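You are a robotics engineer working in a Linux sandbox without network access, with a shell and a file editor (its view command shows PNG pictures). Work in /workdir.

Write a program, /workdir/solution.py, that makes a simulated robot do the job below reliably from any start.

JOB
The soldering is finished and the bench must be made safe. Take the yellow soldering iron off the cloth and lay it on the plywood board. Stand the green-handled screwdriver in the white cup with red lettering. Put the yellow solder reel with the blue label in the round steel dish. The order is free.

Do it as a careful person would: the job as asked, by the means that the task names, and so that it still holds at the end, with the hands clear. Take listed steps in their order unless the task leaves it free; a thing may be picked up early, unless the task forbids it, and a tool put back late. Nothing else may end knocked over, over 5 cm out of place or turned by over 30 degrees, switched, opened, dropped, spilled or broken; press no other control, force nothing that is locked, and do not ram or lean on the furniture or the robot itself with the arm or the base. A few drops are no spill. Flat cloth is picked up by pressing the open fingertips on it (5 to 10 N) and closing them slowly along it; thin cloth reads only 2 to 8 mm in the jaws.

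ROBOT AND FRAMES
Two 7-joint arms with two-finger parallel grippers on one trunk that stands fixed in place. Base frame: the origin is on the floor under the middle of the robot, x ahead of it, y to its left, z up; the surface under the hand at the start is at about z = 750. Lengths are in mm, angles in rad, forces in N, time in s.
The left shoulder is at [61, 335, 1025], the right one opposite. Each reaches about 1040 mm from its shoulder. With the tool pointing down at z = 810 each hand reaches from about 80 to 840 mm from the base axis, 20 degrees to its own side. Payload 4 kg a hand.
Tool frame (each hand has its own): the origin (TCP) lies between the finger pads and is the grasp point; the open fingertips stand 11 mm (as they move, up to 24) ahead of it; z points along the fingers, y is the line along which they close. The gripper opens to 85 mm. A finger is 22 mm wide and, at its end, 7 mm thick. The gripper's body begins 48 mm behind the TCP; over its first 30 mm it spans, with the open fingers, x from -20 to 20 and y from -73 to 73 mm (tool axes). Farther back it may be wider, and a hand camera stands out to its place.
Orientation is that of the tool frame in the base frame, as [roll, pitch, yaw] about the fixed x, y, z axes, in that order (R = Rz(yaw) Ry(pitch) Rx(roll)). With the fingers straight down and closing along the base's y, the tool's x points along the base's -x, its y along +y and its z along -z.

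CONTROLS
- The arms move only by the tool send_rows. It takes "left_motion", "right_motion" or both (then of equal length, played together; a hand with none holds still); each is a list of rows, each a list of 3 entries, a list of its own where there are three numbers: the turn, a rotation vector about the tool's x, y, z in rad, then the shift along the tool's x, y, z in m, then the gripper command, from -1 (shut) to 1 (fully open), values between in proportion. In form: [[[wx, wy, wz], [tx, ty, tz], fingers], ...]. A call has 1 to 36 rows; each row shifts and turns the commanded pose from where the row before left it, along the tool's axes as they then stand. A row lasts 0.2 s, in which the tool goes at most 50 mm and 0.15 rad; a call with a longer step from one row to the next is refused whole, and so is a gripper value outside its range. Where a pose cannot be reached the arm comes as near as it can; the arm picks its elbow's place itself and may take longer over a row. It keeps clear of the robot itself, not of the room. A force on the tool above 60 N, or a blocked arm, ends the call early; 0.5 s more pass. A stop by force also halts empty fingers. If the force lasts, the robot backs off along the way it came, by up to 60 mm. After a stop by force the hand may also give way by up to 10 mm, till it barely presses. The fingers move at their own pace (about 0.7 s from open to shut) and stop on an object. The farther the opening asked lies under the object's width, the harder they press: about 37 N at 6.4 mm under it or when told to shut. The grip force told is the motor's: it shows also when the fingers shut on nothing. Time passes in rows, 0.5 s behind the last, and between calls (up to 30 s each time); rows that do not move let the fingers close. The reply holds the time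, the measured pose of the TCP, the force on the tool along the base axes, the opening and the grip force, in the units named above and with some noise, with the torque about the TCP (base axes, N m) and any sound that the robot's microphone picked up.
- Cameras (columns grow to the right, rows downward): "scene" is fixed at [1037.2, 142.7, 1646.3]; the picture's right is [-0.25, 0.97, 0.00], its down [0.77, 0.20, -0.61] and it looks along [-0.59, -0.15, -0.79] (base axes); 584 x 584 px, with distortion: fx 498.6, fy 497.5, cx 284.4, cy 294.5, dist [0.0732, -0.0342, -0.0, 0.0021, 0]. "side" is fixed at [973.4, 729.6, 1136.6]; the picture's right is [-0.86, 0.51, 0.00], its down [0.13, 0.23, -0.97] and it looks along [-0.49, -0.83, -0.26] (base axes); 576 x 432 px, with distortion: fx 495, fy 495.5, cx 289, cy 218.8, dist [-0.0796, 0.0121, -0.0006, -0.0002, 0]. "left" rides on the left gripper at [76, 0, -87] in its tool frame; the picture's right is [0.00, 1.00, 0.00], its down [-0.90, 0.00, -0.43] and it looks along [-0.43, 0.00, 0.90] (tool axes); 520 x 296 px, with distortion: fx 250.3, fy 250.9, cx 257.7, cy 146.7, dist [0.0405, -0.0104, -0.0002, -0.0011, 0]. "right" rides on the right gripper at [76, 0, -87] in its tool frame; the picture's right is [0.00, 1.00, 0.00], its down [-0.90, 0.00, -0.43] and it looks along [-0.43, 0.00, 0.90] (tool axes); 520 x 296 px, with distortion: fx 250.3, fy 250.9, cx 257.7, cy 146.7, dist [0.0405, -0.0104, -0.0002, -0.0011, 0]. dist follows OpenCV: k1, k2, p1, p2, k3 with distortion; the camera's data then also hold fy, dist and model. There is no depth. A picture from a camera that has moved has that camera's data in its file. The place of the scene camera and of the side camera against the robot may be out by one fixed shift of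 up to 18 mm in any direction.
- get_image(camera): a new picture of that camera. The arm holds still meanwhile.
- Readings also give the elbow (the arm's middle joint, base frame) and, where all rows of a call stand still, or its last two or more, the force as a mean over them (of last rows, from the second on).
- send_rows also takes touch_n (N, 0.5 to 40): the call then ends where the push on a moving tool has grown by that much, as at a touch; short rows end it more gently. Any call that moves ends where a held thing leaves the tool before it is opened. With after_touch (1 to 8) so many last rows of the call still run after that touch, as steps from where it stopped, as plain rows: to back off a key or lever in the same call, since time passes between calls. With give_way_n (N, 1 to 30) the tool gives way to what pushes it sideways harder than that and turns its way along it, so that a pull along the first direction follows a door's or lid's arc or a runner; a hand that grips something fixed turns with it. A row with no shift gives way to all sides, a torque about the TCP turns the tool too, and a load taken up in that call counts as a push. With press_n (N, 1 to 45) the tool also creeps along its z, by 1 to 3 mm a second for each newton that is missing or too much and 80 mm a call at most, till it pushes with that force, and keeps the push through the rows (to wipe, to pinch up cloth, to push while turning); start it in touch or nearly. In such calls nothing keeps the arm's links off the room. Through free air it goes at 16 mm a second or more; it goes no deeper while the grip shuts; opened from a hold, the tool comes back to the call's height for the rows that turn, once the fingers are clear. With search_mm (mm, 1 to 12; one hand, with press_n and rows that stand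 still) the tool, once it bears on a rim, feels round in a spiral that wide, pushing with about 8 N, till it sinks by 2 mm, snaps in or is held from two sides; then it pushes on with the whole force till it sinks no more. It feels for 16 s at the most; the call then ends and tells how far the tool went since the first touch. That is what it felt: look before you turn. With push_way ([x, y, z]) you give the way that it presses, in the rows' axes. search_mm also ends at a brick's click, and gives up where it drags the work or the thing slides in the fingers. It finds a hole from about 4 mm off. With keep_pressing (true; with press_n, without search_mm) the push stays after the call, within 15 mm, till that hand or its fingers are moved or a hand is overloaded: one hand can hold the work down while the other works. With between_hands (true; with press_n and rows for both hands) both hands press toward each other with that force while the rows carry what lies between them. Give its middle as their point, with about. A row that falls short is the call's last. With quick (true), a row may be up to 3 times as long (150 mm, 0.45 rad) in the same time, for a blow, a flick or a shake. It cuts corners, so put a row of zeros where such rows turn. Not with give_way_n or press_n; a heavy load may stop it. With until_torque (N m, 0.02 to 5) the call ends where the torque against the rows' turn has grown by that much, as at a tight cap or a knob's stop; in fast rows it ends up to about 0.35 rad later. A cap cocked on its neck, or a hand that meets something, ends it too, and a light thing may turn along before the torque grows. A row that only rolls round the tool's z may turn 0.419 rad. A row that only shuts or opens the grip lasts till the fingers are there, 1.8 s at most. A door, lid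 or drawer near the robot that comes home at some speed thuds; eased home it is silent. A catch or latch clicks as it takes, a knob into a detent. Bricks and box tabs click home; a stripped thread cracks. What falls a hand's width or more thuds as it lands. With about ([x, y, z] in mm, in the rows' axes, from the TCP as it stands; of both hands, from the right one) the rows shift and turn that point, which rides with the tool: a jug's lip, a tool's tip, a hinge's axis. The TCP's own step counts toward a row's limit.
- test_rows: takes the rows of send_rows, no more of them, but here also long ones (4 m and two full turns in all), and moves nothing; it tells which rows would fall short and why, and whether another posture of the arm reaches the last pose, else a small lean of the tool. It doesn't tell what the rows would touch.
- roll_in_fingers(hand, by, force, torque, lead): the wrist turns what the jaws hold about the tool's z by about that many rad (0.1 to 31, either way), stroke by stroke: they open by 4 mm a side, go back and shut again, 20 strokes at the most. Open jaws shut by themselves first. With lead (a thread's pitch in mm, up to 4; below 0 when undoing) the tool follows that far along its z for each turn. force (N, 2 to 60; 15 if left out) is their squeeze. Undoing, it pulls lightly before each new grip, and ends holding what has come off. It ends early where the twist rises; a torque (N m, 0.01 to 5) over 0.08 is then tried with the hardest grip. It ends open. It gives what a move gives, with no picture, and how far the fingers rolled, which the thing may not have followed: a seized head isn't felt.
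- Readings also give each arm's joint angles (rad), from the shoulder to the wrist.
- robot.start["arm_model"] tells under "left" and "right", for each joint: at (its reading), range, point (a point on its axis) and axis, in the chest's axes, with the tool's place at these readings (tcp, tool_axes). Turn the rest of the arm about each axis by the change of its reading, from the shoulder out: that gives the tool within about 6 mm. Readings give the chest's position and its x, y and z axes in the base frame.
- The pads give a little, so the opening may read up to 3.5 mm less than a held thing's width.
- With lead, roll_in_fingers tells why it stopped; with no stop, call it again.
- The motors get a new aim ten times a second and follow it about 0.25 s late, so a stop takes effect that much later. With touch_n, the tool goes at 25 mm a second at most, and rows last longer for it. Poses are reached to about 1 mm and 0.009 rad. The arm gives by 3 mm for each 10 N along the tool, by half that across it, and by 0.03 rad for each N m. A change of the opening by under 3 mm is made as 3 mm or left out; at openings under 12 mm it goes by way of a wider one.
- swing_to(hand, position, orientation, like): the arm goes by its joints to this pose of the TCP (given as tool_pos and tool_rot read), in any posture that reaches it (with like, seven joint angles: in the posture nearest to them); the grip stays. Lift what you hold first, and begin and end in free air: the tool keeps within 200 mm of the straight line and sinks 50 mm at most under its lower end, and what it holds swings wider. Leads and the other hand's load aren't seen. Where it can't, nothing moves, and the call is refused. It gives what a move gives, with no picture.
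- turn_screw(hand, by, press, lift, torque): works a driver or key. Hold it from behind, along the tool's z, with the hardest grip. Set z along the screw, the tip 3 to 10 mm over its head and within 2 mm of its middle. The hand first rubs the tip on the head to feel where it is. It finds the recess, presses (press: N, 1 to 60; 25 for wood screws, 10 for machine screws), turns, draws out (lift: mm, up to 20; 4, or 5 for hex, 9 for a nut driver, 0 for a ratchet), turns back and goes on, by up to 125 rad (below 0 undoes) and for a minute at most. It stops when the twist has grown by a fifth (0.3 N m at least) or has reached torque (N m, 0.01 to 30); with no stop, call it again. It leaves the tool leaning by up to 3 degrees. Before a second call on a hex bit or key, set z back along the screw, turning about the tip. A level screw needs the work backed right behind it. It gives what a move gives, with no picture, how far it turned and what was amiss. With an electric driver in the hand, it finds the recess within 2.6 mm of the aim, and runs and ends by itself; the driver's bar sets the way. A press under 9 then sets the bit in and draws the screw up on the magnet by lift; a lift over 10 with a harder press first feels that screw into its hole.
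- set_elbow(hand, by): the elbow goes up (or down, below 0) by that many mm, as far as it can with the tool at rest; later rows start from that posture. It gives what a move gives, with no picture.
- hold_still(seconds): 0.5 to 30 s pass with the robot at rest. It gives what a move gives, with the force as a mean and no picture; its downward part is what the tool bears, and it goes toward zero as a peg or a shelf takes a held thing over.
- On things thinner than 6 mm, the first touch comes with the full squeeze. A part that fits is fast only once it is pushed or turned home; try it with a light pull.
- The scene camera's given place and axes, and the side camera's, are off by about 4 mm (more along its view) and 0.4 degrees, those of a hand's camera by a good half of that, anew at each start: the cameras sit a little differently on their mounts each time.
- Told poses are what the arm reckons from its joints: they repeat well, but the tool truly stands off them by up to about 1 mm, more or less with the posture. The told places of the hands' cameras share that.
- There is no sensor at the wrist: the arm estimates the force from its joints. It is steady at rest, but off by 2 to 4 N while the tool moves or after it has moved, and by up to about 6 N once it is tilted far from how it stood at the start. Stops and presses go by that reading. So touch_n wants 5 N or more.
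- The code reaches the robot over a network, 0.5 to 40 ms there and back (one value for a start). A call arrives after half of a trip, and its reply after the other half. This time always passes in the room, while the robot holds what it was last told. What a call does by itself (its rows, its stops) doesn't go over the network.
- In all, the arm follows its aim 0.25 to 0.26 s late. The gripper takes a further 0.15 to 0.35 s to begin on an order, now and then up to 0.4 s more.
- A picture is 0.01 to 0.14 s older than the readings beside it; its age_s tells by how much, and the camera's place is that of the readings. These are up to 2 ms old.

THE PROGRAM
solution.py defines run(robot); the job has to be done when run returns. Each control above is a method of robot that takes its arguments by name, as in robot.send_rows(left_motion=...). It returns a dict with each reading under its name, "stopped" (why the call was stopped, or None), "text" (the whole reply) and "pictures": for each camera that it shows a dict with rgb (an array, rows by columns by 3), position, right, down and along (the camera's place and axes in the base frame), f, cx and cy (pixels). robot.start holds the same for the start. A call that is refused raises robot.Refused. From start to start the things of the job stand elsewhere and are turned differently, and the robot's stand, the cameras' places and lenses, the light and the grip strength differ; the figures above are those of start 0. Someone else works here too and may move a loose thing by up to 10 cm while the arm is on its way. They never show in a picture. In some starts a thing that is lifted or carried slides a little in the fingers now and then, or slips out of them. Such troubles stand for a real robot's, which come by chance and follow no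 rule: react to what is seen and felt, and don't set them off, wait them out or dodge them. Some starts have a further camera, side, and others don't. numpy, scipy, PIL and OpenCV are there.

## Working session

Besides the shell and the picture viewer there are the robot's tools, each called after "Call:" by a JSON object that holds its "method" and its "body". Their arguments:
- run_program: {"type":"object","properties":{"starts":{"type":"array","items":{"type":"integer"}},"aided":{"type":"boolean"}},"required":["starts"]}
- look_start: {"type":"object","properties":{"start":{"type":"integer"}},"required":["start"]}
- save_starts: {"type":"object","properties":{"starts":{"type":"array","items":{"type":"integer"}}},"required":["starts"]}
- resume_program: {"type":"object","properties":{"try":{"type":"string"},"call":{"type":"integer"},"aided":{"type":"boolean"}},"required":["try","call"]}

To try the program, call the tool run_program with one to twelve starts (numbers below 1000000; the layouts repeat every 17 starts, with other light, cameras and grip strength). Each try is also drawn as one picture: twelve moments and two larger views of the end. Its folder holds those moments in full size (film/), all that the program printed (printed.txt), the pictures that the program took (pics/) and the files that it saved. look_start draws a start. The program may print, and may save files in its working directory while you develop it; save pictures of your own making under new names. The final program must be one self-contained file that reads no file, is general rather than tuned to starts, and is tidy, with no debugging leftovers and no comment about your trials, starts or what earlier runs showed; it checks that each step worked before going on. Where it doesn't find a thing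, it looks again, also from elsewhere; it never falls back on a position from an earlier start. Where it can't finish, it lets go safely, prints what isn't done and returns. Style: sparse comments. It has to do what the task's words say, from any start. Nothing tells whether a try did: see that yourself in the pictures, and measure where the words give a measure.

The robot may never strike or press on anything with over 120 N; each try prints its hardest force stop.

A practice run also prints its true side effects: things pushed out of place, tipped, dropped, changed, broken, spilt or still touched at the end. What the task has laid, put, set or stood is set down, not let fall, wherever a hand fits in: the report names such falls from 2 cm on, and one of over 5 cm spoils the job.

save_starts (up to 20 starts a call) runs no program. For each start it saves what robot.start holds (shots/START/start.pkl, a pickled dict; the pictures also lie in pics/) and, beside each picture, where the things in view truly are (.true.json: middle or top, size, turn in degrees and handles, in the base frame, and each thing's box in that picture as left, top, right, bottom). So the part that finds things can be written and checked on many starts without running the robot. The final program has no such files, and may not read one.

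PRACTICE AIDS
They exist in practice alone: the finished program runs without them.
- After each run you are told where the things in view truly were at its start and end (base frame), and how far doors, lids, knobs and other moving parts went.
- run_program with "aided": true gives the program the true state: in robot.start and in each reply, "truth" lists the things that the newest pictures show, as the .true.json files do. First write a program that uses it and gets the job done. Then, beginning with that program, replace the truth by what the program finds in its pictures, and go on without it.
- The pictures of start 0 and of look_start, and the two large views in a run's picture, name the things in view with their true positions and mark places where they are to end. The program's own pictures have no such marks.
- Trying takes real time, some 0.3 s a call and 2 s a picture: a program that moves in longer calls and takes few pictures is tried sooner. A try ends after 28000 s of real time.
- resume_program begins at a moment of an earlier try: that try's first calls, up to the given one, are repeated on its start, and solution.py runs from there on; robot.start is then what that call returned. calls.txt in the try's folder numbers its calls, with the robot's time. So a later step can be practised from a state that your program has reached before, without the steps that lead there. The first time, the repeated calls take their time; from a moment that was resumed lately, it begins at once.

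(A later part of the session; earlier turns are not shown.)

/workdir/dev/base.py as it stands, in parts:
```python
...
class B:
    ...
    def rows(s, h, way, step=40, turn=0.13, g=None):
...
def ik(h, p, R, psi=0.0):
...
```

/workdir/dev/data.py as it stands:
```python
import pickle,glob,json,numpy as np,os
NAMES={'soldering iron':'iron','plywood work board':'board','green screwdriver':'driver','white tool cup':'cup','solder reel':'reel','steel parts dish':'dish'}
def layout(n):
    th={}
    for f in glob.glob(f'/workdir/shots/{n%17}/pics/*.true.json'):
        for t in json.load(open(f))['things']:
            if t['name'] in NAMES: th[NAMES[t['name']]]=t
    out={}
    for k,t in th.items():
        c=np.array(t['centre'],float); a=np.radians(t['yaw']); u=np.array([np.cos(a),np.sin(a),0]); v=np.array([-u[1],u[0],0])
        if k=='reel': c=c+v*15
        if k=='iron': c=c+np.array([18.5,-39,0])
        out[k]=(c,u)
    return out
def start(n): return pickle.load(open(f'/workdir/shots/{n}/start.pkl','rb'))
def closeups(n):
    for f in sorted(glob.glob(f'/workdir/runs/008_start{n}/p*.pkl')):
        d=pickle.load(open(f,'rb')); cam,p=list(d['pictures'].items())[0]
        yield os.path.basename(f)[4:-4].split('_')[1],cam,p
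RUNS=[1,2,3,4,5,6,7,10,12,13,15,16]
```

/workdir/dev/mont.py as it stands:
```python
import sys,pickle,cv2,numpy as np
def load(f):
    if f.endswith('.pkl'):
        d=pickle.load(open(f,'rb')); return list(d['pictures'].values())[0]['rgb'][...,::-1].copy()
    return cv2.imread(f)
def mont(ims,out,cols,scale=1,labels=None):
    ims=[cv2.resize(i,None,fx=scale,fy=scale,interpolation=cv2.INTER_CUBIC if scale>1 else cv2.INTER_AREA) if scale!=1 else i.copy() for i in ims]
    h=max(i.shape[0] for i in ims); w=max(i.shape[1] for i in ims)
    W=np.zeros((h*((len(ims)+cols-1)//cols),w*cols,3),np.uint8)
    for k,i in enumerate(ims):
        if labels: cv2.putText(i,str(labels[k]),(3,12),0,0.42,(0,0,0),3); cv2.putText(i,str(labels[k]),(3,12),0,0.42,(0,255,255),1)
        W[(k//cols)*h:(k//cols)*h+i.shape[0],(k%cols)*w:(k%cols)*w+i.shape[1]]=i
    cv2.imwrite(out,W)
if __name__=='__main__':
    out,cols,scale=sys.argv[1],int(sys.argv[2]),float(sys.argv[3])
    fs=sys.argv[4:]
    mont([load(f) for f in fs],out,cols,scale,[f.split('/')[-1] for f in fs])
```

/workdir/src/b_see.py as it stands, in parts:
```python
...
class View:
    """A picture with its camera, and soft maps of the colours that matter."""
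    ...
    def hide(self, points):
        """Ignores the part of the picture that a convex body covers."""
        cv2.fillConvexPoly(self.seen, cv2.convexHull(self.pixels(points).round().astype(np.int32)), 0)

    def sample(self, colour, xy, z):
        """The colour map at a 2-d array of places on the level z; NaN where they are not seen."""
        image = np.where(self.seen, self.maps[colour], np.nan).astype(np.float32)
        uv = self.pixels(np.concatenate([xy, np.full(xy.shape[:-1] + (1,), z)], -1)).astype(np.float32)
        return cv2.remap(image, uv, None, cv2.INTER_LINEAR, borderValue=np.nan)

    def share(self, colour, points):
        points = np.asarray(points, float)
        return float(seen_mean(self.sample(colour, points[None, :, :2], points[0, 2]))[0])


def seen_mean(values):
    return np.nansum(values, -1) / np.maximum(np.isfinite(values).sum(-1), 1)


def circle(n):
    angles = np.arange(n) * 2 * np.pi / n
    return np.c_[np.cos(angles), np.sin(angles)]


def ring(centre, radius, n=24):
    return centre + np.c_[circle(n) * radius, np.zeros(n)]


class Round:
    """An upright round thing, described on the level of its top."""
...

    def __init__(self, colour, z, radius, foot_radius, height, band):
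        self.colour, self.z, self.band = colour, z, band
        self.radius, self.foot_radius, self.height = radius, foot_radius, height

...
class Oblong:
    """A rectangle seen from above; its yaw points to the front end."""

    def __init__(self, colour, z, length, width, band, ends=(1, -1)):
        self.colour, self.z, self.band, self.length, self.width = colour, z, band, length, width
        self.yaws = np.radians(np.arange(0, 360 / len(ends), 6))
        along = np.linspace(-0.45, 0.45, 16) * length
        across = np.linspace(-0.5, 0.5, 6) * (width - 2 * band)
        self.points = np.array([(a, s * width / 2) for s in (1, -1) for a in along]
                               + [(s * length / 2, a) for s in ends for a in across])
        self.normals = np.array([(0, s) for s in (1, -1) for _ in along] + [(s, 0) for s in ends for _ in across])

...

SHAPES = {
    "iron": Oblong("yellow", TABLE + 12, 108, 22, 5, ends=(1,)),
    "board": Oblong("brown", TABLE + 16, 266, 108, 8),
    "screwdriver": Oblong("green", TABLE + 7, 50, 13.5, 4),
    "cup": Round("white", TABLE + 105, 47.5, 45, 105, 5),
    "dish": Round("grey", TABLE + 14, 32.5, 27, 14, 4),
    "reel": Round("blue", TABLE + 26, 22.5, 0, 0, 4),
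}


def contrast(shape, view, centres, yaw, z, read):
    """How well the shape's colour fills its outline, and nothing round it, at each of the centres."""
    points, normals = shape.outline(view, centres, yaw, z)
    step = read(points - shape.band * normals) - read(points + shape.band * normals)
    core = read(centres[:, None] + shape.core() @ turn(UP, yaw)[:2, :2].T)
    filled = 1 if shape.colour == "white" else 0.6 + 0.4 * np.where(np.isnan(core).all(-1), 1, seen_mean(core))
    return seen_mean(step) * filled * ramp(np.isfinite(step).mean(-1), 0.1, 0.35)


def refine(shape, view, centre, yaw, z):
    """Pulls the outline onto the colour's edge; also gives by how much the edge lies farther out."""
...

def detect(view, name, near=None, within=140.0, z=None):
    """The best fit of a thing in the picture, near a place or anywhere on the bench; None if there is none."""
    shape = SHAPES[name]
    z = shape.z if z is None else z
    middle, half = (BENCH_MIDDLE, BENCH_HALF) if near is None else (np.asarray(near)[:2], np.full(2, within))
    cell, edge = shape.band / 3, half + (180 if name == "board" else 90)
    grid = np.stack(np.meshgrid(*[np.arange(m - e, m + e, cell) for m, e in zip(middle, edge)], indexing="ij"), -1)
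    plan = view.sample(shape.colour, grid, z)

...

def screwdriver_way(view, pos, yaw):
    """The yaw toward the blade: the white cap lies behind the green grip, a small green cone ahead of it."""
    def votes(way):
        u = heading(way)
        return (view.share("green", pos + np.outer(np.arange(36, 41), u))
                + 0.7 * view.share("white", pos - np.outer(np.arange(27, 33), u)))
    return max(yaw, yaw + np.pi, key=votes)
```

View /workdir/start0/pics/000_scene.png

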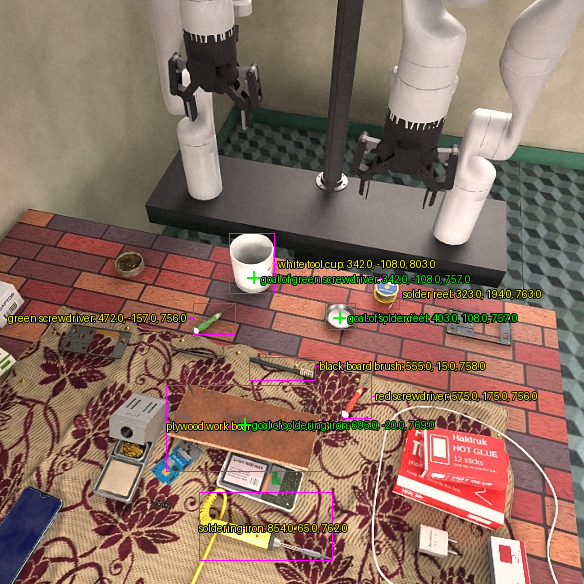

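View /workdir/start0/pics/000_side.png

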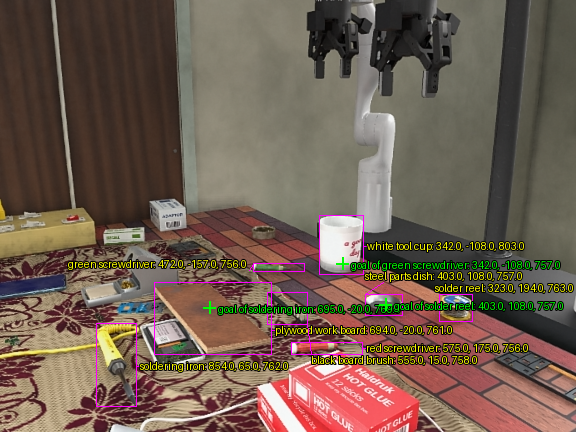

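```bash
cd /workdir; for r in 005_start0 006_start0; do echo "=== $r"; sed -n '/^def run/,$p' runs/$r/solution.py; done; cut -c1-230 runs/006_start0/printed.txt | tail -40
```

```text
=== 005_start0
def run(robot):
    b = B(robot); h='left'
    def ori(th):
        z=np.array([np.sin(th),0,-np.cos(th)]); x=np.array([0,-1.,0]); return np.c_[x,np.cross(z,x),z]
    def low(w):
        p,R=b.pose(h)
        return min((p+R@[sx*11,sy*(w/2+t),ext(w)])[2] for sx in(-1,1) for sy in(-1,1) for t in (0,7))
    def probe(c,R,w):
        z=R[:,2]; c=np.array(c,float)
        b.go(h,c-z*70,R); b.go(h,c-z*38,R)
        b.send(h,b.rows(h,[(c-z*10,R)],1.5),touch_n=6); print('  touch low',round(low(w),1),b.last['left_ft_force'])
        b.send(h,[[[0,0,0],[0,0,0],b.grip[h]]]*8,press_n=10); print('  press low',round(low(w),1),b.last['left_ft_force'], b.pose(h)[0])
    R=ori(np.radians(26))
    b.fingers(h,40)
    swing(b,h,[470,300,950],R)
    probe([480,290,762],R,40)
    b.go(h,[600,200,900],R)
    probe([830,190,762],R,40)
    b.go(h,[780,100,860],R)
    c=np.array([872,45,762.]); z=R[:,2]
    probe(c,R,40)
    b.pic(h,'a'); b.pic('side')
    b.fingers(h,26)
    b.send(h,[[[0,0,0],[0,0,0],b.grip[h]]]*8,press_n=10); print('  press low',round(low(26),1),b.last['left_ft_force'], b.pose(h)[0])
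    b.pic(h,'b')
    b.fingers(h,0); b.pic(h,'c'); b.pic('side')
    p=b.pose(h)[0]; print('e', (p-c)@z+ext(21))
    def tr(): print([(b.truth[k]['centre'],b.truth[k]['yaw'],b.truth[k]['tilt'],b.truth[k]['foot_top_z']) for k in ('soldering iron','plywood work board')])
    tr()
    b.go(h,p+[-5,0,15],R,step=5); b.go(h,p+[-20,0,40],R,step=10); b.pic(h,'up'); b.pic('side')
    tr()
    R2=ori(np.radians(33)); g=R.T@(c-p)
    c2=np.array([712,-40,780.])
    b.go(h,c2-R2@g+[0,0,20],R2,step=15); b.pic(h,'over'); b.pic('side')
    tr()
    b.go(h,c2-R2@g+[0,0,-8],R2,step=1.5,touch_n=6); b.pic(h,'down'); b.pic('side')
    tr()
    b.fingers(h,32); p=b.pose(h)[0]
    b.go(h,p-R2[:,2]*80,R2,step=15); b.pic(h,'after');
    tr()
    swing(b,h,[450,300,1000],down(np.pi)); b.pic('scene')
    r=robot.hold_still(seconds=10); b.pic('scene')
    tr()
=== 006_start0
def run(robot):
    b = B(robot); h='left'
    def tr(*ks): print('TRUE',[(b.truth[k]['centre'],b.truth[k]['yaw'],b.truth[k]['tilt'],b.truth[k]['foot_top_z']) for k in ks])
    R=down(np.pi/2)
    RD=('solder reel','steel parts dish')
    c=np.array(b.truth['solder reel']['centre'])
    swing(b,h,[c[0],c[1],960],R)
    b.fingers(h,70)
    for i in range(4):
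        c=np.array(b.truth['solder reel']['centre'])
        b.go(h,[c[0],c[1],830],R); b.pic(h,'r'); b.pic('scene'); tr(*RD)
        if np.linalg.norm(c-b.truth['solder reel']['centre'])<2 and i: break
    b.go(h,[c[0],c[1],766+ext(52)],R,step=15); b.pic(h,'around'); tr(*RD)
    b.fingers(h,0); b.pic(h,'held'); tr(*RD)
    b.go(h,[c[0],c[1],835],R,step=15); b.pic(h,'up'); b.pic('side'); tr(*RD)
    d=np.array(b.truth['steel parts dish']['centre'])+[2,2,0]
    b.go(h,[d[0],d[1],825],R,step=15); b.pic(h,'over'); tr(*RD)
    b.go(h,[d[0],d[1],803],R,step=15); b.pic(h,'over2'); tr(*RD)
    b.go(h,[d[0],d[1],780],R,step=1.5,touch_n=6); b.pic(h,'in'); b.pic('side'); tr(*RD)
    b.fingers(h,64); b.go(h,[d[0],d[1]+40,860],R,step=15) if False else None
    b.go(h,[d[0],d[1],860],R,step=15); b.pic(h,'after'); b.pic('side'); tr(*RD)
    b.go(h,[350,450,1050],R)
    h='right'
    SC=('green screwdriver','white tool cup')
    t=b.truth['green screwdriver']; a=np.radians(t['yaw']); u=np.array([np.cos(a),np.sin(a),0]); up=np.array([0,0,1.])
    be=np.radians(30); z=np.sin(be)*u-np.cos(be)*up; x=np.cos(be)*u+np.sin(be)*up; R=np.c_[x,np.cross(z,x),z]
    corner=np.array(t['centre'])-u*40; corner[2]=750
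    p=corner-R@[-11,0,ext(32)]
    b.fingers(h,32)
    swing(b,h,p-z*60+up*150,R)
    b.go(h,p-z*70,R); b.pic(h,'pre'); tr(*SC)
    b.go(h,p-z*8,R,step=15); b.pic(h,'pre2'); tr(*SC)
    b.go(h,p+z*5,R,step=1.5,touch_n=6)
    b.fingers(h,0); b.pic(h,'held'); b.pic('side'); tr(*SC)
    p,R=b.pose(h); tip=R.T@(np.array(t['centre'])+u*56-p); ax=R.T@u; print('tip',tip,'ax',ax)
    b.go(h,p+up*30,R,step=10); b.go(h,p+up*200,R,step=25); b.pic(h,'up'); b.pic('side'); tr(*SC)
    cup=np.array(b.truth['white tool cup']['centre'])
    ga=np.radians(20); ta=np.pi/2-be-ga
    a=np.radians(0); v=np.array([np.cos(a),np.sin(a),0])   # the hand is on the +v side
    for a in np.radians([-60,-30,0,30,60,90,120,150,180,210,240,270]):
        v=np.array([np.cos(a),np.sin(a),0]); z=-np.sin(ta)*v-np.cos(ta)*up; x=np.cos(ta)*v-np.sin(ta)*up; R2=np.c_[x,np.cross(z,x),z]
        q=ik(h,cup+up*60,R2); print(round(np.degrees(a)),None if q is None else np.round(q,2))
    a=np.radians(70); v=np.array([np.cos(a),np.sin(a),0]); z=-np.sin(ta)*v-np.cos(ta)*up; x=np.cos(ta)*v-np.sin(ta)*up; R2=np.c_[x,np.cross(z,x),z]
    goal=cup+v*10; goal[2]=757
    p2=goal-R2@tip
    b.go(h,p2+up*120,R2,step=25); b.pic(h,'over'); b.pic('side'); b.pic('scene'); tr(*SC)
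    b.go(h,p2+up*20,R2,step=10); b.pic(h,'in'); b.pic('side'); tr(*SC)
    b.go(h,p2-up*10,R2,step=1.5,touch_n=5); b.pic(h,'in2'); b.pic('side'); b.pic('scene'); tr(*SC)
    b.fingers(h,26); b.pic(h,'open'); tr(*SC)
    p,R=b.pose(h)
    b.go(h,p-R[:,2]*30+up*20,R,step=8); b.go(h,p-R[:,2]*80+up*40,R,step=20); b.pic(h,'after'); b.pic('side'); b.pic('scene'); tr(*SC)
    robot.hold_still(seconds=5); b.pic('scene'); tr(*SC)
right fingers 32 -> 32.0 0.0 [-0.1, -0.5, 1.2] [ 345.9 -147.7 1169.5] 32.5
like [ 0.1   0.8   0.    1.   -0.31  1.76  2.5 ]
swing None [ 0.4 -0.1 -0.3] [0.065, 0.798, -0.044, 1.009, -0.286, 1.752, 2.491] 35.1
right go [ 537.6 -198.   836.6] err [-1.2  0.5  0.6] rot 0.004 F [2.0, 1.8, 1.0] w 32.0 gf 0.1 q [0.059, 0.949, -0.044, 1.173, -0.274, 1.45, 2.587] t 36.4
TRUE [([472.0, -157.0, 756.0], 148.0, 2, [746.0, 766.0]), ([342.0, -108.0, 803.0], 13.0, 0, [750.0, 855.0])]
right go [ 511.3 -181.5  782.9] err [-0.2 -0.3 -1. ] rot 0.005 F [2.6, -0.1, -0.2] w 32.0 gf 0.0 q [0.079, 0.99, -0.065, 1.302, -0.278, 1.283, 2.595] t 38.0
TRUE [([472.0, -157.0, 756.0], 148.0, 2, [746.0, 766.0]), ([342.0, -108.0, 803.0], 13.0, 0, [750.0, 855.0])]
STOP stopped in row 9 (right hand): the force on the tool changed by as much as was asked; the commanded pose now lies on the row's line, as far along as the tool got
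right go [ 505.8 -178.1  771.7] err [ 2.3 -1.9  3.9] rot 0.006 F [3.1, 2.6, -0.9] w 32.0 gf 0.0 q [0.08, 0.988, -0.068, 1.328, -0.278, 1.25, 2.597] t 40.8
right fingers 0 -> 14.4 36.4 [3.4, 0.9, 1.0] [ 508.2 -180.   776.7] 41.9
TRUE [([472.0, -157.0, 756.0], 148.0, 2, [746.0, 766.0]), ([342.0, -108.0, 803.0], 13.0, 0, [750.0, 855.0])]
tip [75.66548038  0.07594409 66.94817053] ax [ 0.86880931 -0.00238074  0.4951411 ]
right go [ 508.2 -180.   806.7] err [-0.6  0.2 -0.9] rot 0.008 F [1.5, 1.9, -0.8] w 14.4 gf 36.5 q [0.079, 0.944, -0.075, 1.314, -0.271, 1.311, 2.573] t 43.2
right go [ 508.2 -180.   976.7] err [-0.7 -0.6  0.3] rot 0.002 F [1.5, 1.8, -2.1] w 14.4 gf 36.6 q [0.072, 0.737, -0.091, 1.134, -0.271, 1.676, 2.457] t 45.3
TRUE [([472.0, -157.0, 958.0], 148.0, 5, [949.0, 968.0]), ([342.0, -108.0, 803.0], 13.0, 0, [750.0, 855.0])]
-60 [ 0.14  0.59 -0.    2.05 -0.8   0.98 -0.57]
-30 [ 0.27  0.71 -0.    1.75 -0.51  1.25 -0.49]
0 [ 0.44  0.81 -0.    1.52 -0.28  1.47 -0.32]
30 [ 0.62  0.86 -0.    1.41 -0.06  1.57 -0.08]
60 [0.81 0.84 0.   1.44 0.15 1.54 0.18]
90 [ 0.99  0.77 -0.    1.61  0.37  1.39  0.4 ]
120 [ 1.14  0.66 -0.    1.87  0.61  1.15  0.54]
150 [ 1.25  0.54 -0.    2.18  0.97  0.87  0.56]
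180 [1.22 0.43 0.   2.5  1.66 0.65 0.33]
210 None
240 None
270 [ 0.1   0.47  0.    2.37 -1.32  0.72 -0.46]
right go [ 340.2 -112.6  976.9] err [ 0.4  0.9 -1. ] rot 0.007 F [-0.1, -0.7, 1.9] w 14.4 gf 36.8 q [1.042, 0.658, 0.314, 1.412, 0.122, 1.717, 0.469] t 48.7
TRUE [([340.0, -114.0, 929.0], 69.0, 71, [874.0, 985.0]), ([342.0, -108.0, 803.0], 13.0, 0, [750.0, 855.0])]
right go [ 340.2 -112.6  876.9] err [ 0.1 -0.5 -0.9] rot 0.006 F [-1.3, -0.8, 0.9] w 14.0 gf 36.9 q [1.033, 0.794, 0.302, 1.522, 0.084, 1.48, 0.436] t 51.4
TRUE [([341.0, -113.0, 830.0], 67.0, 73, [774.0, 886.0]), ([342.0, -108.0, 803.0], 13.0, 0, [750.0, 855.0])]
STOP stopped in row 19 (right hand): the force on the tool changed by as much as was asked; the commanded pose now lies on the row's line, as far along as the tool got
right go [ 340.2 -112.6  846.9] err [-0.  -0.8  6.4] rot 0.004 F [-0.1, -0.4, 2.0] w 14.0 gf 36.8 q [1.025, 0.834, 0.29, 1.531, 0.077, 1.438, 0.433] t 55.9
TRUE [([340.0, -114.0, 808.0], 68.0, 73, [752.0, 864.0]), ([342.0, -108.0, 803.0], 13.0, 0, [750.0, 855.0])]
right fingers 26 -> 26.3 0.1 [-0.2, -0.2, 1.7] [ 340.2 -113.4  853.3] 57.2
TRUE [([342.0, -108.0, 794.0], 64.0, 58, [746.0, 842.0]), ([342.0, -108.0, 803.0], 13.0, 0, [750.0, 855.0])]
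right go [346.9 -95.3 896.3] err [0.1 0.2 0.6] rot 0.001 F [-2.0, -0.1, -1.4] w 26.3 gf 0.0 q [1.028, 0.798, 0.286, 1.426, 0.084, 1.576, 0.438] t 59.0
right go [358.  -65.2 954.6] err [ 0.9  0.4 -0.6] rot 0.001 F [-1.8, 0.6, 0.3] w 26.3 gf 0.1 q [1.028, 0.789, 0.281, 1.229, 0.091, 1.782, 0.452] t 60.3
TRUE [([342.0, -108.0, 794.0], 64.0, 58, [746.0, 842.0]), ([342.0, -108.0, 803.0], 13.0, 0, [750.0, 855.0])]
TRUE [([342.0, -108.0, 794.0], 64.0, 58, [746.0, 842.0]), ([342.0, -108.0, 803.0], 13.0, 0, [750.0, 855.0])]
```

```bash
cd /workdir; python3 dev/mont.py viz/m1.png 3 1 runs/006_start0/p{00,02,04,15,16,18,20,23,25,28,29}*.pkl; cat shots/0/pics/000_scene.true.json | python3 -c "
import json,sys
for t in json.load(sys.stdin)['things']: print(t)"
```

```text
{'name': 'soldering iron', 'centre': [854.0, 65.0, 762.0], 'size': [228.0, 62.0, 24.0], 'yaw': 90.0, 'tilt': 1, 'foot_top_z': [748.0, 777.0], 'box': [199, 492, 332, 560]}
{'name': 'plywood work board', 'centre': [694.0, -20.0, 761.0], 'size': [266.0, 108.0, 9.0], 'yaw': 90.0, 'tilt': 7, 'foot_top_z': [750.0, 772.0], 'box': [166, 385, 321, 471]}
{'name': 'green screwdriver', 'centre': [472.0, -157.0, 756.0], 'size': [112.0, 16.0, 16.0], 'yaw': 148.0, 'tilt': 2, 'foot_top_z': [746.0, 766.0], 'box': [193, 303, 235, 334]}
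{'name': 'white tool cup', 'centre': [342.0, -108.0, 803.0], 'size': [96.0, 94.0, 105.0], 'yaw': 13.0, 'tilt': 0, 'foot_top_z': [750.0, 855.0], 'box': [229, 233, 274, 293]}
{'name': 'solder reel', 'centre': [323.0, 194.0, 763.0], 'size': [52.0, 82.0, 26.0], 'yaw': 86.0, 'tilt': 0, 'foot_top_z': [750.0, 776.0], 'box': [373, 278, 399, 309]}
{'name': 'steel parts dish', 'centre': [403.0, 108.0, 757.0], 'size': [66.0, 64.0, 14.0], 'yaw': -59.0, 'tilt': 0, 'foot_top_z': [750.0, 764.0], 'box': [325, 303, 355, 329]}
{'name': 'red screwdriver', 'centre': [575.0, 175.0, 756.0], 'size': [112.0, 16.0, 16.0], 'yaw': 160.0, 'tilt': 9, 'foot_top_z': [745.0, 767.0], 'box': [341, 373, 371, 418]}
{'name': 'black board brush', 'centre': [555.0, 15.0, 758.0], 'size': [140.0, 12.0, 16.0], 'yaw': 87.0, 'tilt': 0, 'foot_top_z': [750.0, 766.0], 'box': [249, 357, 315, 380]}
```

View /workdir/viz/m1.png

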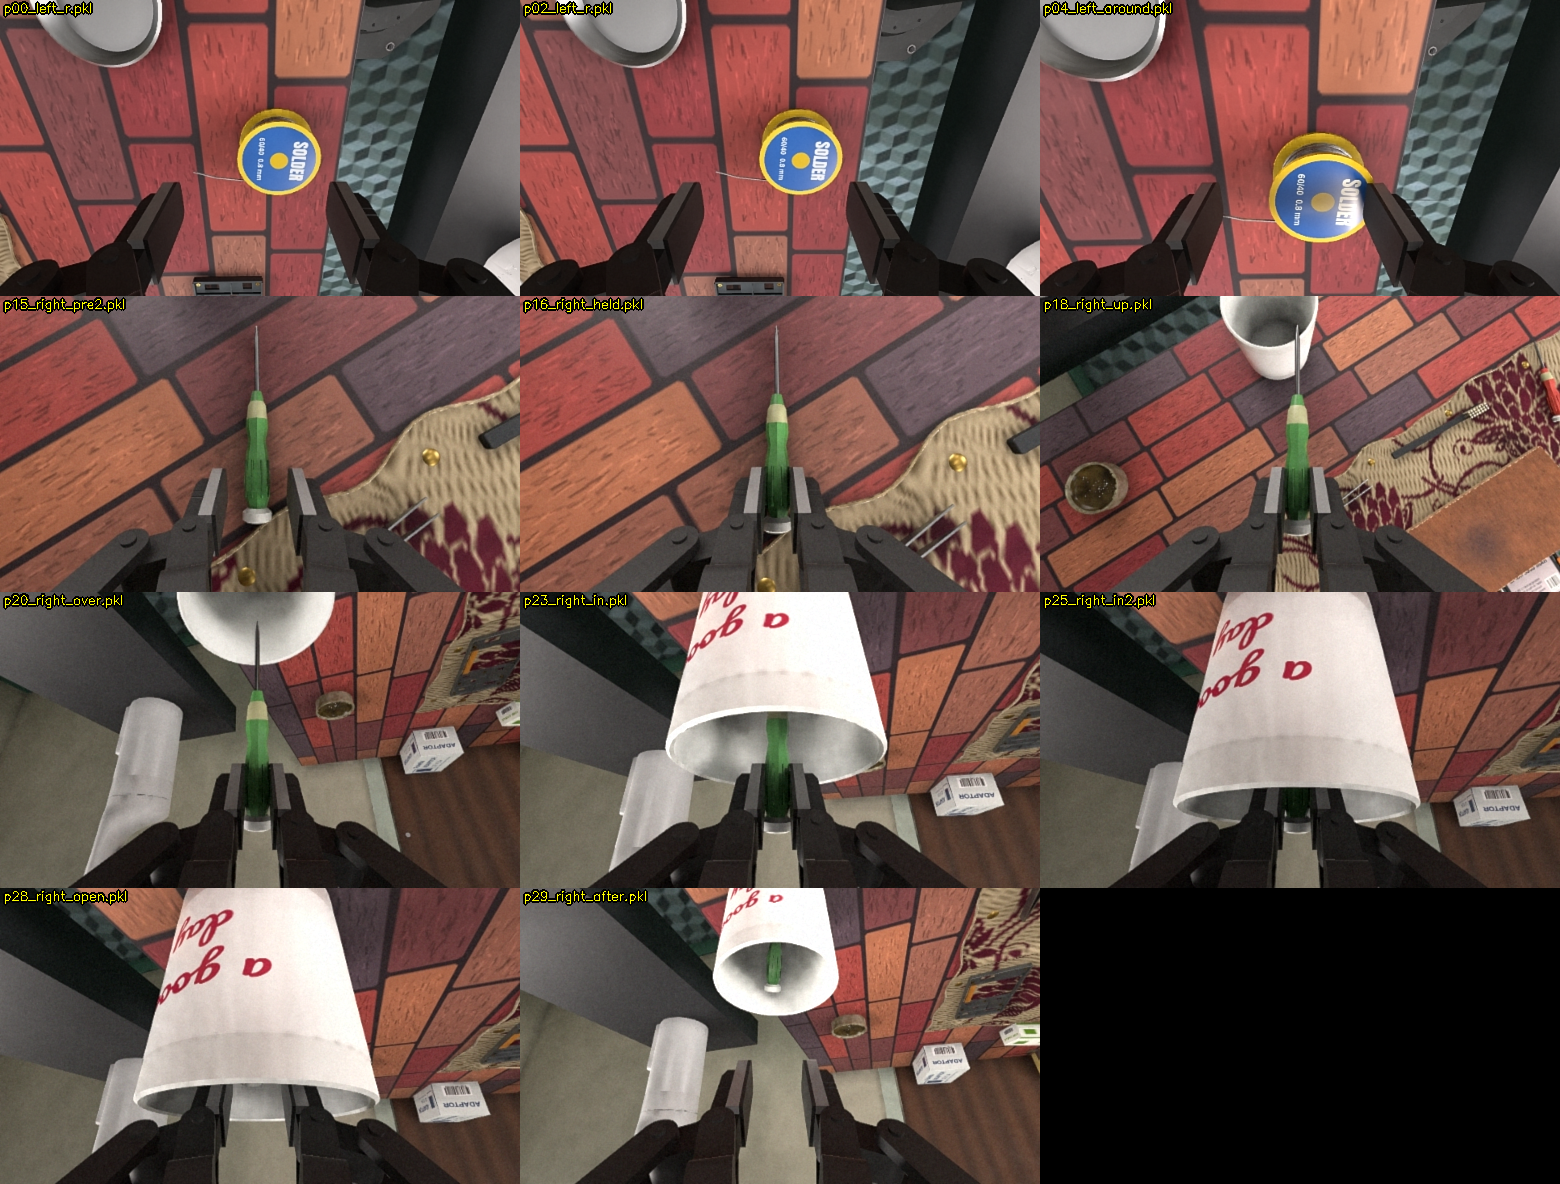

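```bash
cd /workdir; python3 - <<'E'
import sys; sys.path.insert(0,'dev')
from data import *
from scipy.spatial.transform import Rotation as Rot
np.set_printoptions(precision=2,suppress=True,linewidth=200)
for n in list(range(0,37,3)):
    s=start(n); o=[]
    for h in('left','right'):
        R=Rot.from_euler('xyz',s[h+'_tool_rot']).as_matrix(); p=s['pictures'][h]
        o.append((np.round(s[h+'_tool_pos']),R.T@(np.array(p['position'])-s[h+'_tool_pos']),R.T@np.array(p['along']),p['f'],s[h+'_joint angles'][6]))
    print(n,s['chest position'],*o[0],'|',o[1][0],o[1][4],len(s['pictures']))
E
grep -h -i "short\|test" runs/00[2-4]*/printed.txt | head -5 | cut -c1-400
```

```text
0 [0.1, 0.0, 1024.7] [ 430.  164. 1139.] [ 75.7    1.06 -87.9 ] [-0.43 -0.    0.9 ] 250.3 2.62 | [ 346. -148. 1170.] 2.574 4
3 [0.0, 0.1, 1024.9] [ 409.  209. 1151.] [ 75.2  -0.6 -87.2] [-0.43 -0.    0.9 ] 250.3 2.669 | [ 444. -119. 1118.] 2.478 4
6 [-0.2, 0.1, 1024.9] [ 471.  271. 1079.] [ 76.02  -0.59 -87.55] [-0.43 -0.    0.9 ] 250.3 2.897 | [ 366.  -89. 1140.] 2.456 4
9 [0.0, -0.1, 1024.9] [ 444.  313. 1107.] [ 76.     0.78 -87.4 ] [-0.43  0.    0.9 ] 250.3 2.581 | [ 447. -109. 1114.] 2.489 4
12 [-0.1, 0.2, 1024.8] [ 376.  265. 1128.] [ 75.1   -0.23 -87.4 ] [-0.43  0.    0.9 ] 250.3 2.56 | [ 444. -121. 1078.] 2.475 4
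15 [0.1, -0.1, 1024.8] [ 484.  247. 1067.] [ 76.6    0.51 -87.8 ] [-0.43 -0.    0.9 ] 250.3 2.775 | [ 430. -163. 1100.] 2.505 4
18 [-0.1, 0.0, 1024.9] [ 384.  254. 1135.] [ 76.42   0.08 -87.85] [-0.43  0.    0.9 ] 250.3 2.328 | [ 450.  -92. 1126.] 2.489 4
21 [0.1, 0.0, 1024.8] [ 421.  186. 1159.] [ 76.48  -0.58 -87.25] [-0.43  0.    0.9 ] 250.3 2.66 | [ 434. -152. 1112.] 2.548 4
24 [-0.2, -0.0, 1024.8] [ 407.  213. 1171.] [ 75.1    0.12 -87.4 ] [-0.43  0.    0.9 ] 250.3 2.649 | [ 425. -176. 1083.] 2.491 4
27 [0.0, 0.1, 1024.8] [ 431.  160. 1140.] [ 75.6  -0.9 -87.5] [-0.43  0.    0.9 ] 250.3 2.548 | [ 436. -145. 1108.] 2.525 4
30 [-0.1, 0.1, 1024.7] [ 443.  396. 1128.] [ 75.5   -0.38 -87.4 ] [-0.43  0.    0.9 ] 250.3 -2.859 | [ 374.  -35. 1046.] 2.372 4
33 [0.1, 0.1, 1024.8] [ 427.  335. 1133.] [ 76.3    0.52 -87.4 ] [-0.43  0.    0.9 ] 250.3 2.292 | [ 443. -122. 1091.] 2.48 4
36 [-0.0, -0.2, 1024.9] [ 365.  280. 1140.] [ 75.22  -0.78 -87.95] [-0.43  0.    0.9 ] 250.3 2.587 | [ 437. -142. 1085.] 2.484 4
dict_keys(['stopped', 'text', 'right hand would fall short', 'truth', 'pictures']) right hand would fall short: row 1 (row 1: joint 7 at its end (1 is at the shoulder); short by 388.0 mm and 0.0 rad; no clear posture reaches the last pose from here)
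```

```bash
cd /workdir; cat > src/a_head.py <<'E'
"""Makes the soldering bench safe: iron on the board, reel in the dish, screwdriver in the cup.

Lengths are in mm and angles in rad, in the robot's base frame unless a name says otherwise.
"""
from collections import namedtuple

import cv2
import numpy as np
from scipy.spatial.transform import Rotation

TABLE = 750.0
OVER_ALL = TABLE + 125
BENCH_MIDDLE, BENCH_HALF = np.array([570.0, 40.0]), np.array([420.0, 640.0])
X, Y, UP = np.eye(3)


class Trouble(Exception):
    """A step did not work out."""


def unit(v):
    return np.asarray(v, float) / np.linalg.norm(v)


def heading(yaw):
    return np.array([np.cos(yaw), np.sin(yaw), 0.0])


def turn(axis, angle):
    return Rotation.from_rotvec(np.asarray(axis, float) * angle).as_matrix()


def wrap(angle):
    return (angle + np.pi) % (2 * np.pi) - np.pi


def ramp(x, zero, one):
    return np.clip((x - zero) / (one - zero), 0, 1)


def apart(p, q):
    return float(np.linalg.norm(np.subtract(p[:2], q[:2])))


def angles(count):
    return np.arange(count) * 2 * np.pi / count


class Pose(namedtuple("Pose", "pos rot")):
    def __matmul__(self, other):
        return Pose(self.place(other.pos), self.rot @ other.rot)

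    def place(self, points):
        return self.pos + np.asarray(points, float) @ self.rot.T

    def inverse(self):
        return Pose(-self.pos @ self.rot, self.rot.T)

    def moved(self, shift):
        return Pose(self.pos + shift, self.rot)

    def back(self, distance):
        return self.moved(-distance * self.rot[:, 2])

    def at_least(self, height):
        return self.moved(UP * max(height - self.pos[2], 0))

    def angle_to(self, other):
        return float(Rotation.from_matrix(self.rot.T @ other.rot).magnitude())


class Found(namedtuple("Found", "pos yaw score grow")):
    @property
    def frame(self):
        return Pose(self.pos, turn(UP, self.yaw))


E
python3 - <<'E'
import re
s=open('/workdir/src/b_see.py').read()
s=s.replace('''def circle(n):
    angles = np.arange(n) * 2 * np.pi / n
    return np.c_[np.cos(angles), np.sin(angles)]


def ring(centre, radius, n=24):
    return centre + np.c_[circle(n) * radius, np.zeros(n)]
''','''def circle(count):
    return np.c_[np.cos(angles(count)), np.sin(angles(count))]
''')
i=s.index('def detect('); j=s.index('def screwdriver_way')
s=s[:i]+'''def search(view, name, near=None, within=140.0, z=None, count=1):
    """The best fits of a thing in the picture, near a place or anywhere on the bench."""
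    shape = SHAPES[name]
    z = shape.z if z is None else z
    middle, half = (BENCH_MIDDLE, BENCH_HALF) if near is None else (np.asarray(near)[:2], np.full(2, within))
    cell, edge = shape.band / 3, half + (180 if name == "board" else 90)
    grid = np.stack(np.meshgrid(*[np.arange(m - e, m + e, cell) for m, e in zip(middle, edge)], indexing="ij"), -1)
    plan = view.sample(shape.colour, grid, z)

    def read(xy):
        index = np.rint((xy - grid[0, 0]) / cell).astype(int)
        return plan[index[..., 0].clip(0, len(plan) - 1), index[..., 1].clip(0, plan.shape[1] - 1)]

    if isinstance(shape, Round):
        size, least = 2 * shape.radius, 0.08
    else:
        size, least = 0.7 * shape.width, 0.3
    density = cv2.blur(np.nan_to_num(plan), (int(size / cell),) * 2)
    centres = grid[::2, ::2][(density[::2, ::2] > least) & (np.abs(grid[::2, ::2] - middle) <= half).all(-1)]
    if not len(centres):
        return []
    scores = np.array([contrast(shape, view, centres, yaw, z, read) for yaw in shape.yaws])
    if name == "reel":
        flange = [view.sample("yellow", part[:, None] + circle(24) * 24.5, z) for part in np.array_split(centres, 4)
                  if len(part)]
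        scores *= 0.5 + 0.5 * ramp(seen_mean(np.concatenate(flange)), 0, 0.3)
    rank = scores.max(0) - (0 if near is None else 3e-4 * np.linalg.norm(centres - middle, axis=1))
    fits = []
    while len(fits) < count and rank.max() > 0.1:
        j = rank.argmax()
        centre, yaw, grow = refine(shape, view, centres[j], shape.yaws[scores[:, j].argmax()], z)
        pos = np.r_[centre, z]
        if name == "screwdriver":
            yaw = screwdriver_way(view, pos, yaw)
        fits.append(Found(pos, wrap(yaw), float(scores[:, j].max()), float(grow)))
        rank[np.linalg.norm(centres - centres[j], axis=1) < 60] = 0
    return fits


def recognise(view, name, near, within=140.0, z=None, leniency=0.0):
    """The thing, if a close picture shows it beyond doubt; else None."""
    shape = SHAPES[name]
    for fit in search(view, name, near, within, z):
        if fit.score > shape.sure - leniency and abs(fit.grow) < 0.8 * shape.band:
            return fit
    return None


'''+s[j:]
s=s.replace('''    def __init__(self, colour, z, radius, foot_radius, height, band):
        self.colour, self.z, self.band = colour, z, band
''','''    def __init__(self, colour, z, radius, foot_radius, height, band, sure):
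        self.colour, self.z, self.band, self.sure = colour, z, band, sure
''').replace('''    def __init__(self, colour, z, length, width, band, ends=(1, -1)):
        self.colour, self.z, self.band, self.length, self.width = colour, z, band, length, width
''','''    def __init__(self, colour, z, length, width, band, sure, ends=(1, -1)):
        self.colour, self.z, self.band, self.sure = colour, z, band, sure
        self.length, self.width = length, width
''')
i=s.index('SHAPES = {'); j=s.index('def contrast')
s=s[:i]+'''SHAPES = {
    "iron": Oblong("yellow", TABLE + 12, 108, 22, band=5, sure=0.55, ends=(1,)),
    "board": Oblong("brown", TABLE + 16, 266, 108, band=8, sure=0.45),
    "screwdriver": Oblong("green", TABLE + 7, 50, 13.5, band=4, sure=0.6),
    "cup": Round("white", TABLE + 105, 47.5, 45, 105, band=5, sure=0.6),
    "dish": Round("grey", TABLE + 14, 32.5, 27, 14, band=4, sure=0.65),
    "reel": Round("blue", TABLE + 26, 22.5, 0, 0, band=4, sure=0.55),
}


'''+s[j:]
s=s.rstrip('\n')+'\n\n\n'
open('/workdir/src/b_see.py','w').write(s)
E
cat > src/c_move.py <<'E'
# ---------------------------------------------------------------- moving

CAMERA = np.array([76.0, 0.0, -87.0])
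SIGHT = unit([-0.2, 0.0, 0.98])
POST = (0.0, 0.0, 35.0, np.inf)


def down(yaw):
    """Fingers straight down, with the camera on the side that yaw points to."""
    return turn(UP, yaw) @ np.diag([1.0, -1.0, -1.0])


def tips_ahead(opening):
    return np.sqrt(57.15 ** 2 - (opening / 2 - 5.5) ** 2) - 32.5


def finger_parts(opening):
    """Corners of convex bodies, in the tool frame, that cover the fingers."""
    half, tip = opening / 2, tips_ahead(opening)
    pad = [(half - 1, tip + 1), (half + 8, tip + 1), (half - 1, tip - 38), (half + 12, tip - 38)]
    link = [(half - 1, tip - 34), (half + 22, tip - 38), (0.5 * half + 55, -60), (8, -60)]
    return [[(x, side * y, z) for y, z in part for x in (-depth, depth)]
            for part, depth in ((pad, 12), (link, 20)) for side in (1, -1)]


def hand_balls(opening):
    """Balls (x, y, z, radius) in the tool frame that stand for the hand."""
    half, tip = opening / 2, tips_ahead(opening)
    finger = [(half + 3, tip - 12, 12), (half + 9, tip - 38, 18), (0.5 * half + 30, -55, 24)]
    body = [(-85, 42), (-135, 45), (-190, 52), (-250, 52), (-310, 60)]
    return np.array([(0, side * y, z, r) for y, z, r in finger for side in (1, -1)]
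                    + [(0, 0, z, r) for z, r in body] + [(*CAMERA, 32)])


def gap(balls, obstacles):
    """The least distance between balls and upright cylinders (x, y, radius, top)."""
    cylinders = np.array(obstacles)[:, None]
    beside = np.linalg.norm(balls[:, :2] - cylinders[..., :2], axis=-1) - cylinders[..., 2]
    above = balls[:, 2] - cylinders[..., 3]
    return float((np.hypot(beside.clip(0), above.clip(0)) - balls[:, 3]).min())


def tilt_and_yaw(rot):
    axis = np.cross(-UP, rot[:, 2])
    tilt = axis * np.arctan2(np.linalg.norm(axis), -rot[2, 2]) / max(np.linalg.norm(axis), 1e-9)
    ahead = turn(tilt, -1)[:2] @ rot[:, 0]
    return tilt, np.arctan2(ahead[1], ahead[0])


def between(start, end, step, long_way=False):
    """Poses along the straight way, at most step apart; the hand turns about the vertical the short or long way."""
    (tilt, yaw), (end_tilt, end_yaw) = tilt_and_yaw(start.rot), tilt_and_yaw(end.rot)
    spin = wrap(end_yaw - yaw)
    if long_way:
        spin -= np.copysign(2 * np.pi, spin)
    turning = (abs(spin) + np.linalg.norm(end_tilt - tilt)) / min(0.13, 0.006 * step)
    count = int(max(np.linalg.norm(end.pos - start.pos) / step, turning)) + 1
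    return [Pose(start.pos + t * (end.pos - start.pos), turn(tilt + t * (end_tilt - tilt), 1) @ down(yaw + t * spin))
            for t in np.arange(1, count + 1) / count]


Posture = namedtuple("Posture", "joints elbow wrist")


class Arm:
    def __init__(self, robot, side):
        self.robot, self.side, self.sign = robot, side, 1 if side == "left" else -1
        model = robot.start["arm_model"][side]
        shoulder, elbow, wrist = np.array(model["point"])[[1, 3, 5]]
        self.shoulder = shoulder + robot.start["chest position"]
        self.upper, self.fore, self.hand = np.linalg.norm([elbow - shoulder, wrist - elbow, model["tcp"] - wrist], axis=1)
        self.limits = np.array(model["range"])[:, 1]
        self.home = Pose(np.array([330.0, 480.0 * self.sign, TABLE + 360]), down(np.pi / 2 * self.sign))
        self.opening = 85.0
        self.load = None
        self.read(robot.start)

    def read(self, reply):
        rot = Rotation.from_euler("xyz", reply[f"{self.side}_tool_rot"]).as_matrix()
        self.pose = Pose(np.array(reply[f"{self.side}_tool_pos"], float), rot)
        self.width = reply[f"{self.side}_width"]
        self.elbow = np.array(reply[f"{self.side}_elbow"], float)

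    def view(self):
        view = View(self.robot.get_image(camera=self.side)["pictures"][self.side])
        for part in finger_parts(self.width):
            view.hide(self.pose.place(part))
        return view

    def posture(self, pose):
        """How the arm reaches a pose with its elbow up; None if it does not."""
        wrist = pose.back(self.hand).pos
        span = np.linalg.norm(wrist - self.shoulder)
        if not 245 < span < self.upper + self.fore - 1:
            return None
        line = (wrist - self.shoulder) / span
        foot = (span ** 2 + self.upper ** 2 - self.fore ** 2) / (2 * span)
        elbow = self.shoulder + foot * line + np.sqrt(self.upper ** 2 - foot ** 2) * unit(UP - line * line[2])
        upper, fore = unit(elbow - self.shoulder), unit(wrist - elbow)
        q1, q4 = np.arctan2(line[1], line[0]), np.arccos(upper @ fore)
        q2 = np.arctan2(upper @ heading(q1), upper[2])
        rest = (turn(UP, q1) @ turn(Y, q2 + q4)).T @ pose.rot @ turn(UP, np.pi)
        q5, q6 = np.arctan2(rest[1, 2], rest[0, 2]), np.arccos(rest[2, 2].clip(-1, 1))
        q7 = np.arctan2(rest[2, 1], -rest[2, 0])
        joints = np.array([-self.sign * q1, q2, 0, q4, self.sign * q5, q6, self.sign * q7])
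        return Posture(joints, elbow, wrist) if (np.abs(joints) < self.limits - 0.02).all() else None

    def balls(self, pose, opening=None):
        balls = hand_balls(self.width if opening is None else opening)
        if self.load is not None:
            balls = np.r_[balls, self.load]
        return np.c_[pose.place(balls[:, :3]), balls[:, 3]]

    def clearance(self, pose, posture, obstacles, opening=None):
        forearm = np.linspace(np.r_[posture.elbow, 55], np.r_[posture.wrist, 50], 5)
        trunk = [POST] + [(self.shoulder[0], y, 60, self.shoulder[2] + 70) for y in self.shoulder[1] * np.array([1, -1])]
        return gap(np.r_[self.balls(pose, opening), forearm], trunk + obstacles)

    def effort(self, pose, obstacles, opening=None):
        """A cost that grows as a pose comes near the arm's limits or an obstacle; infinite if it can't be taken."""
        posture = self.posture(pose)
        if posture is None:
            return np.inf
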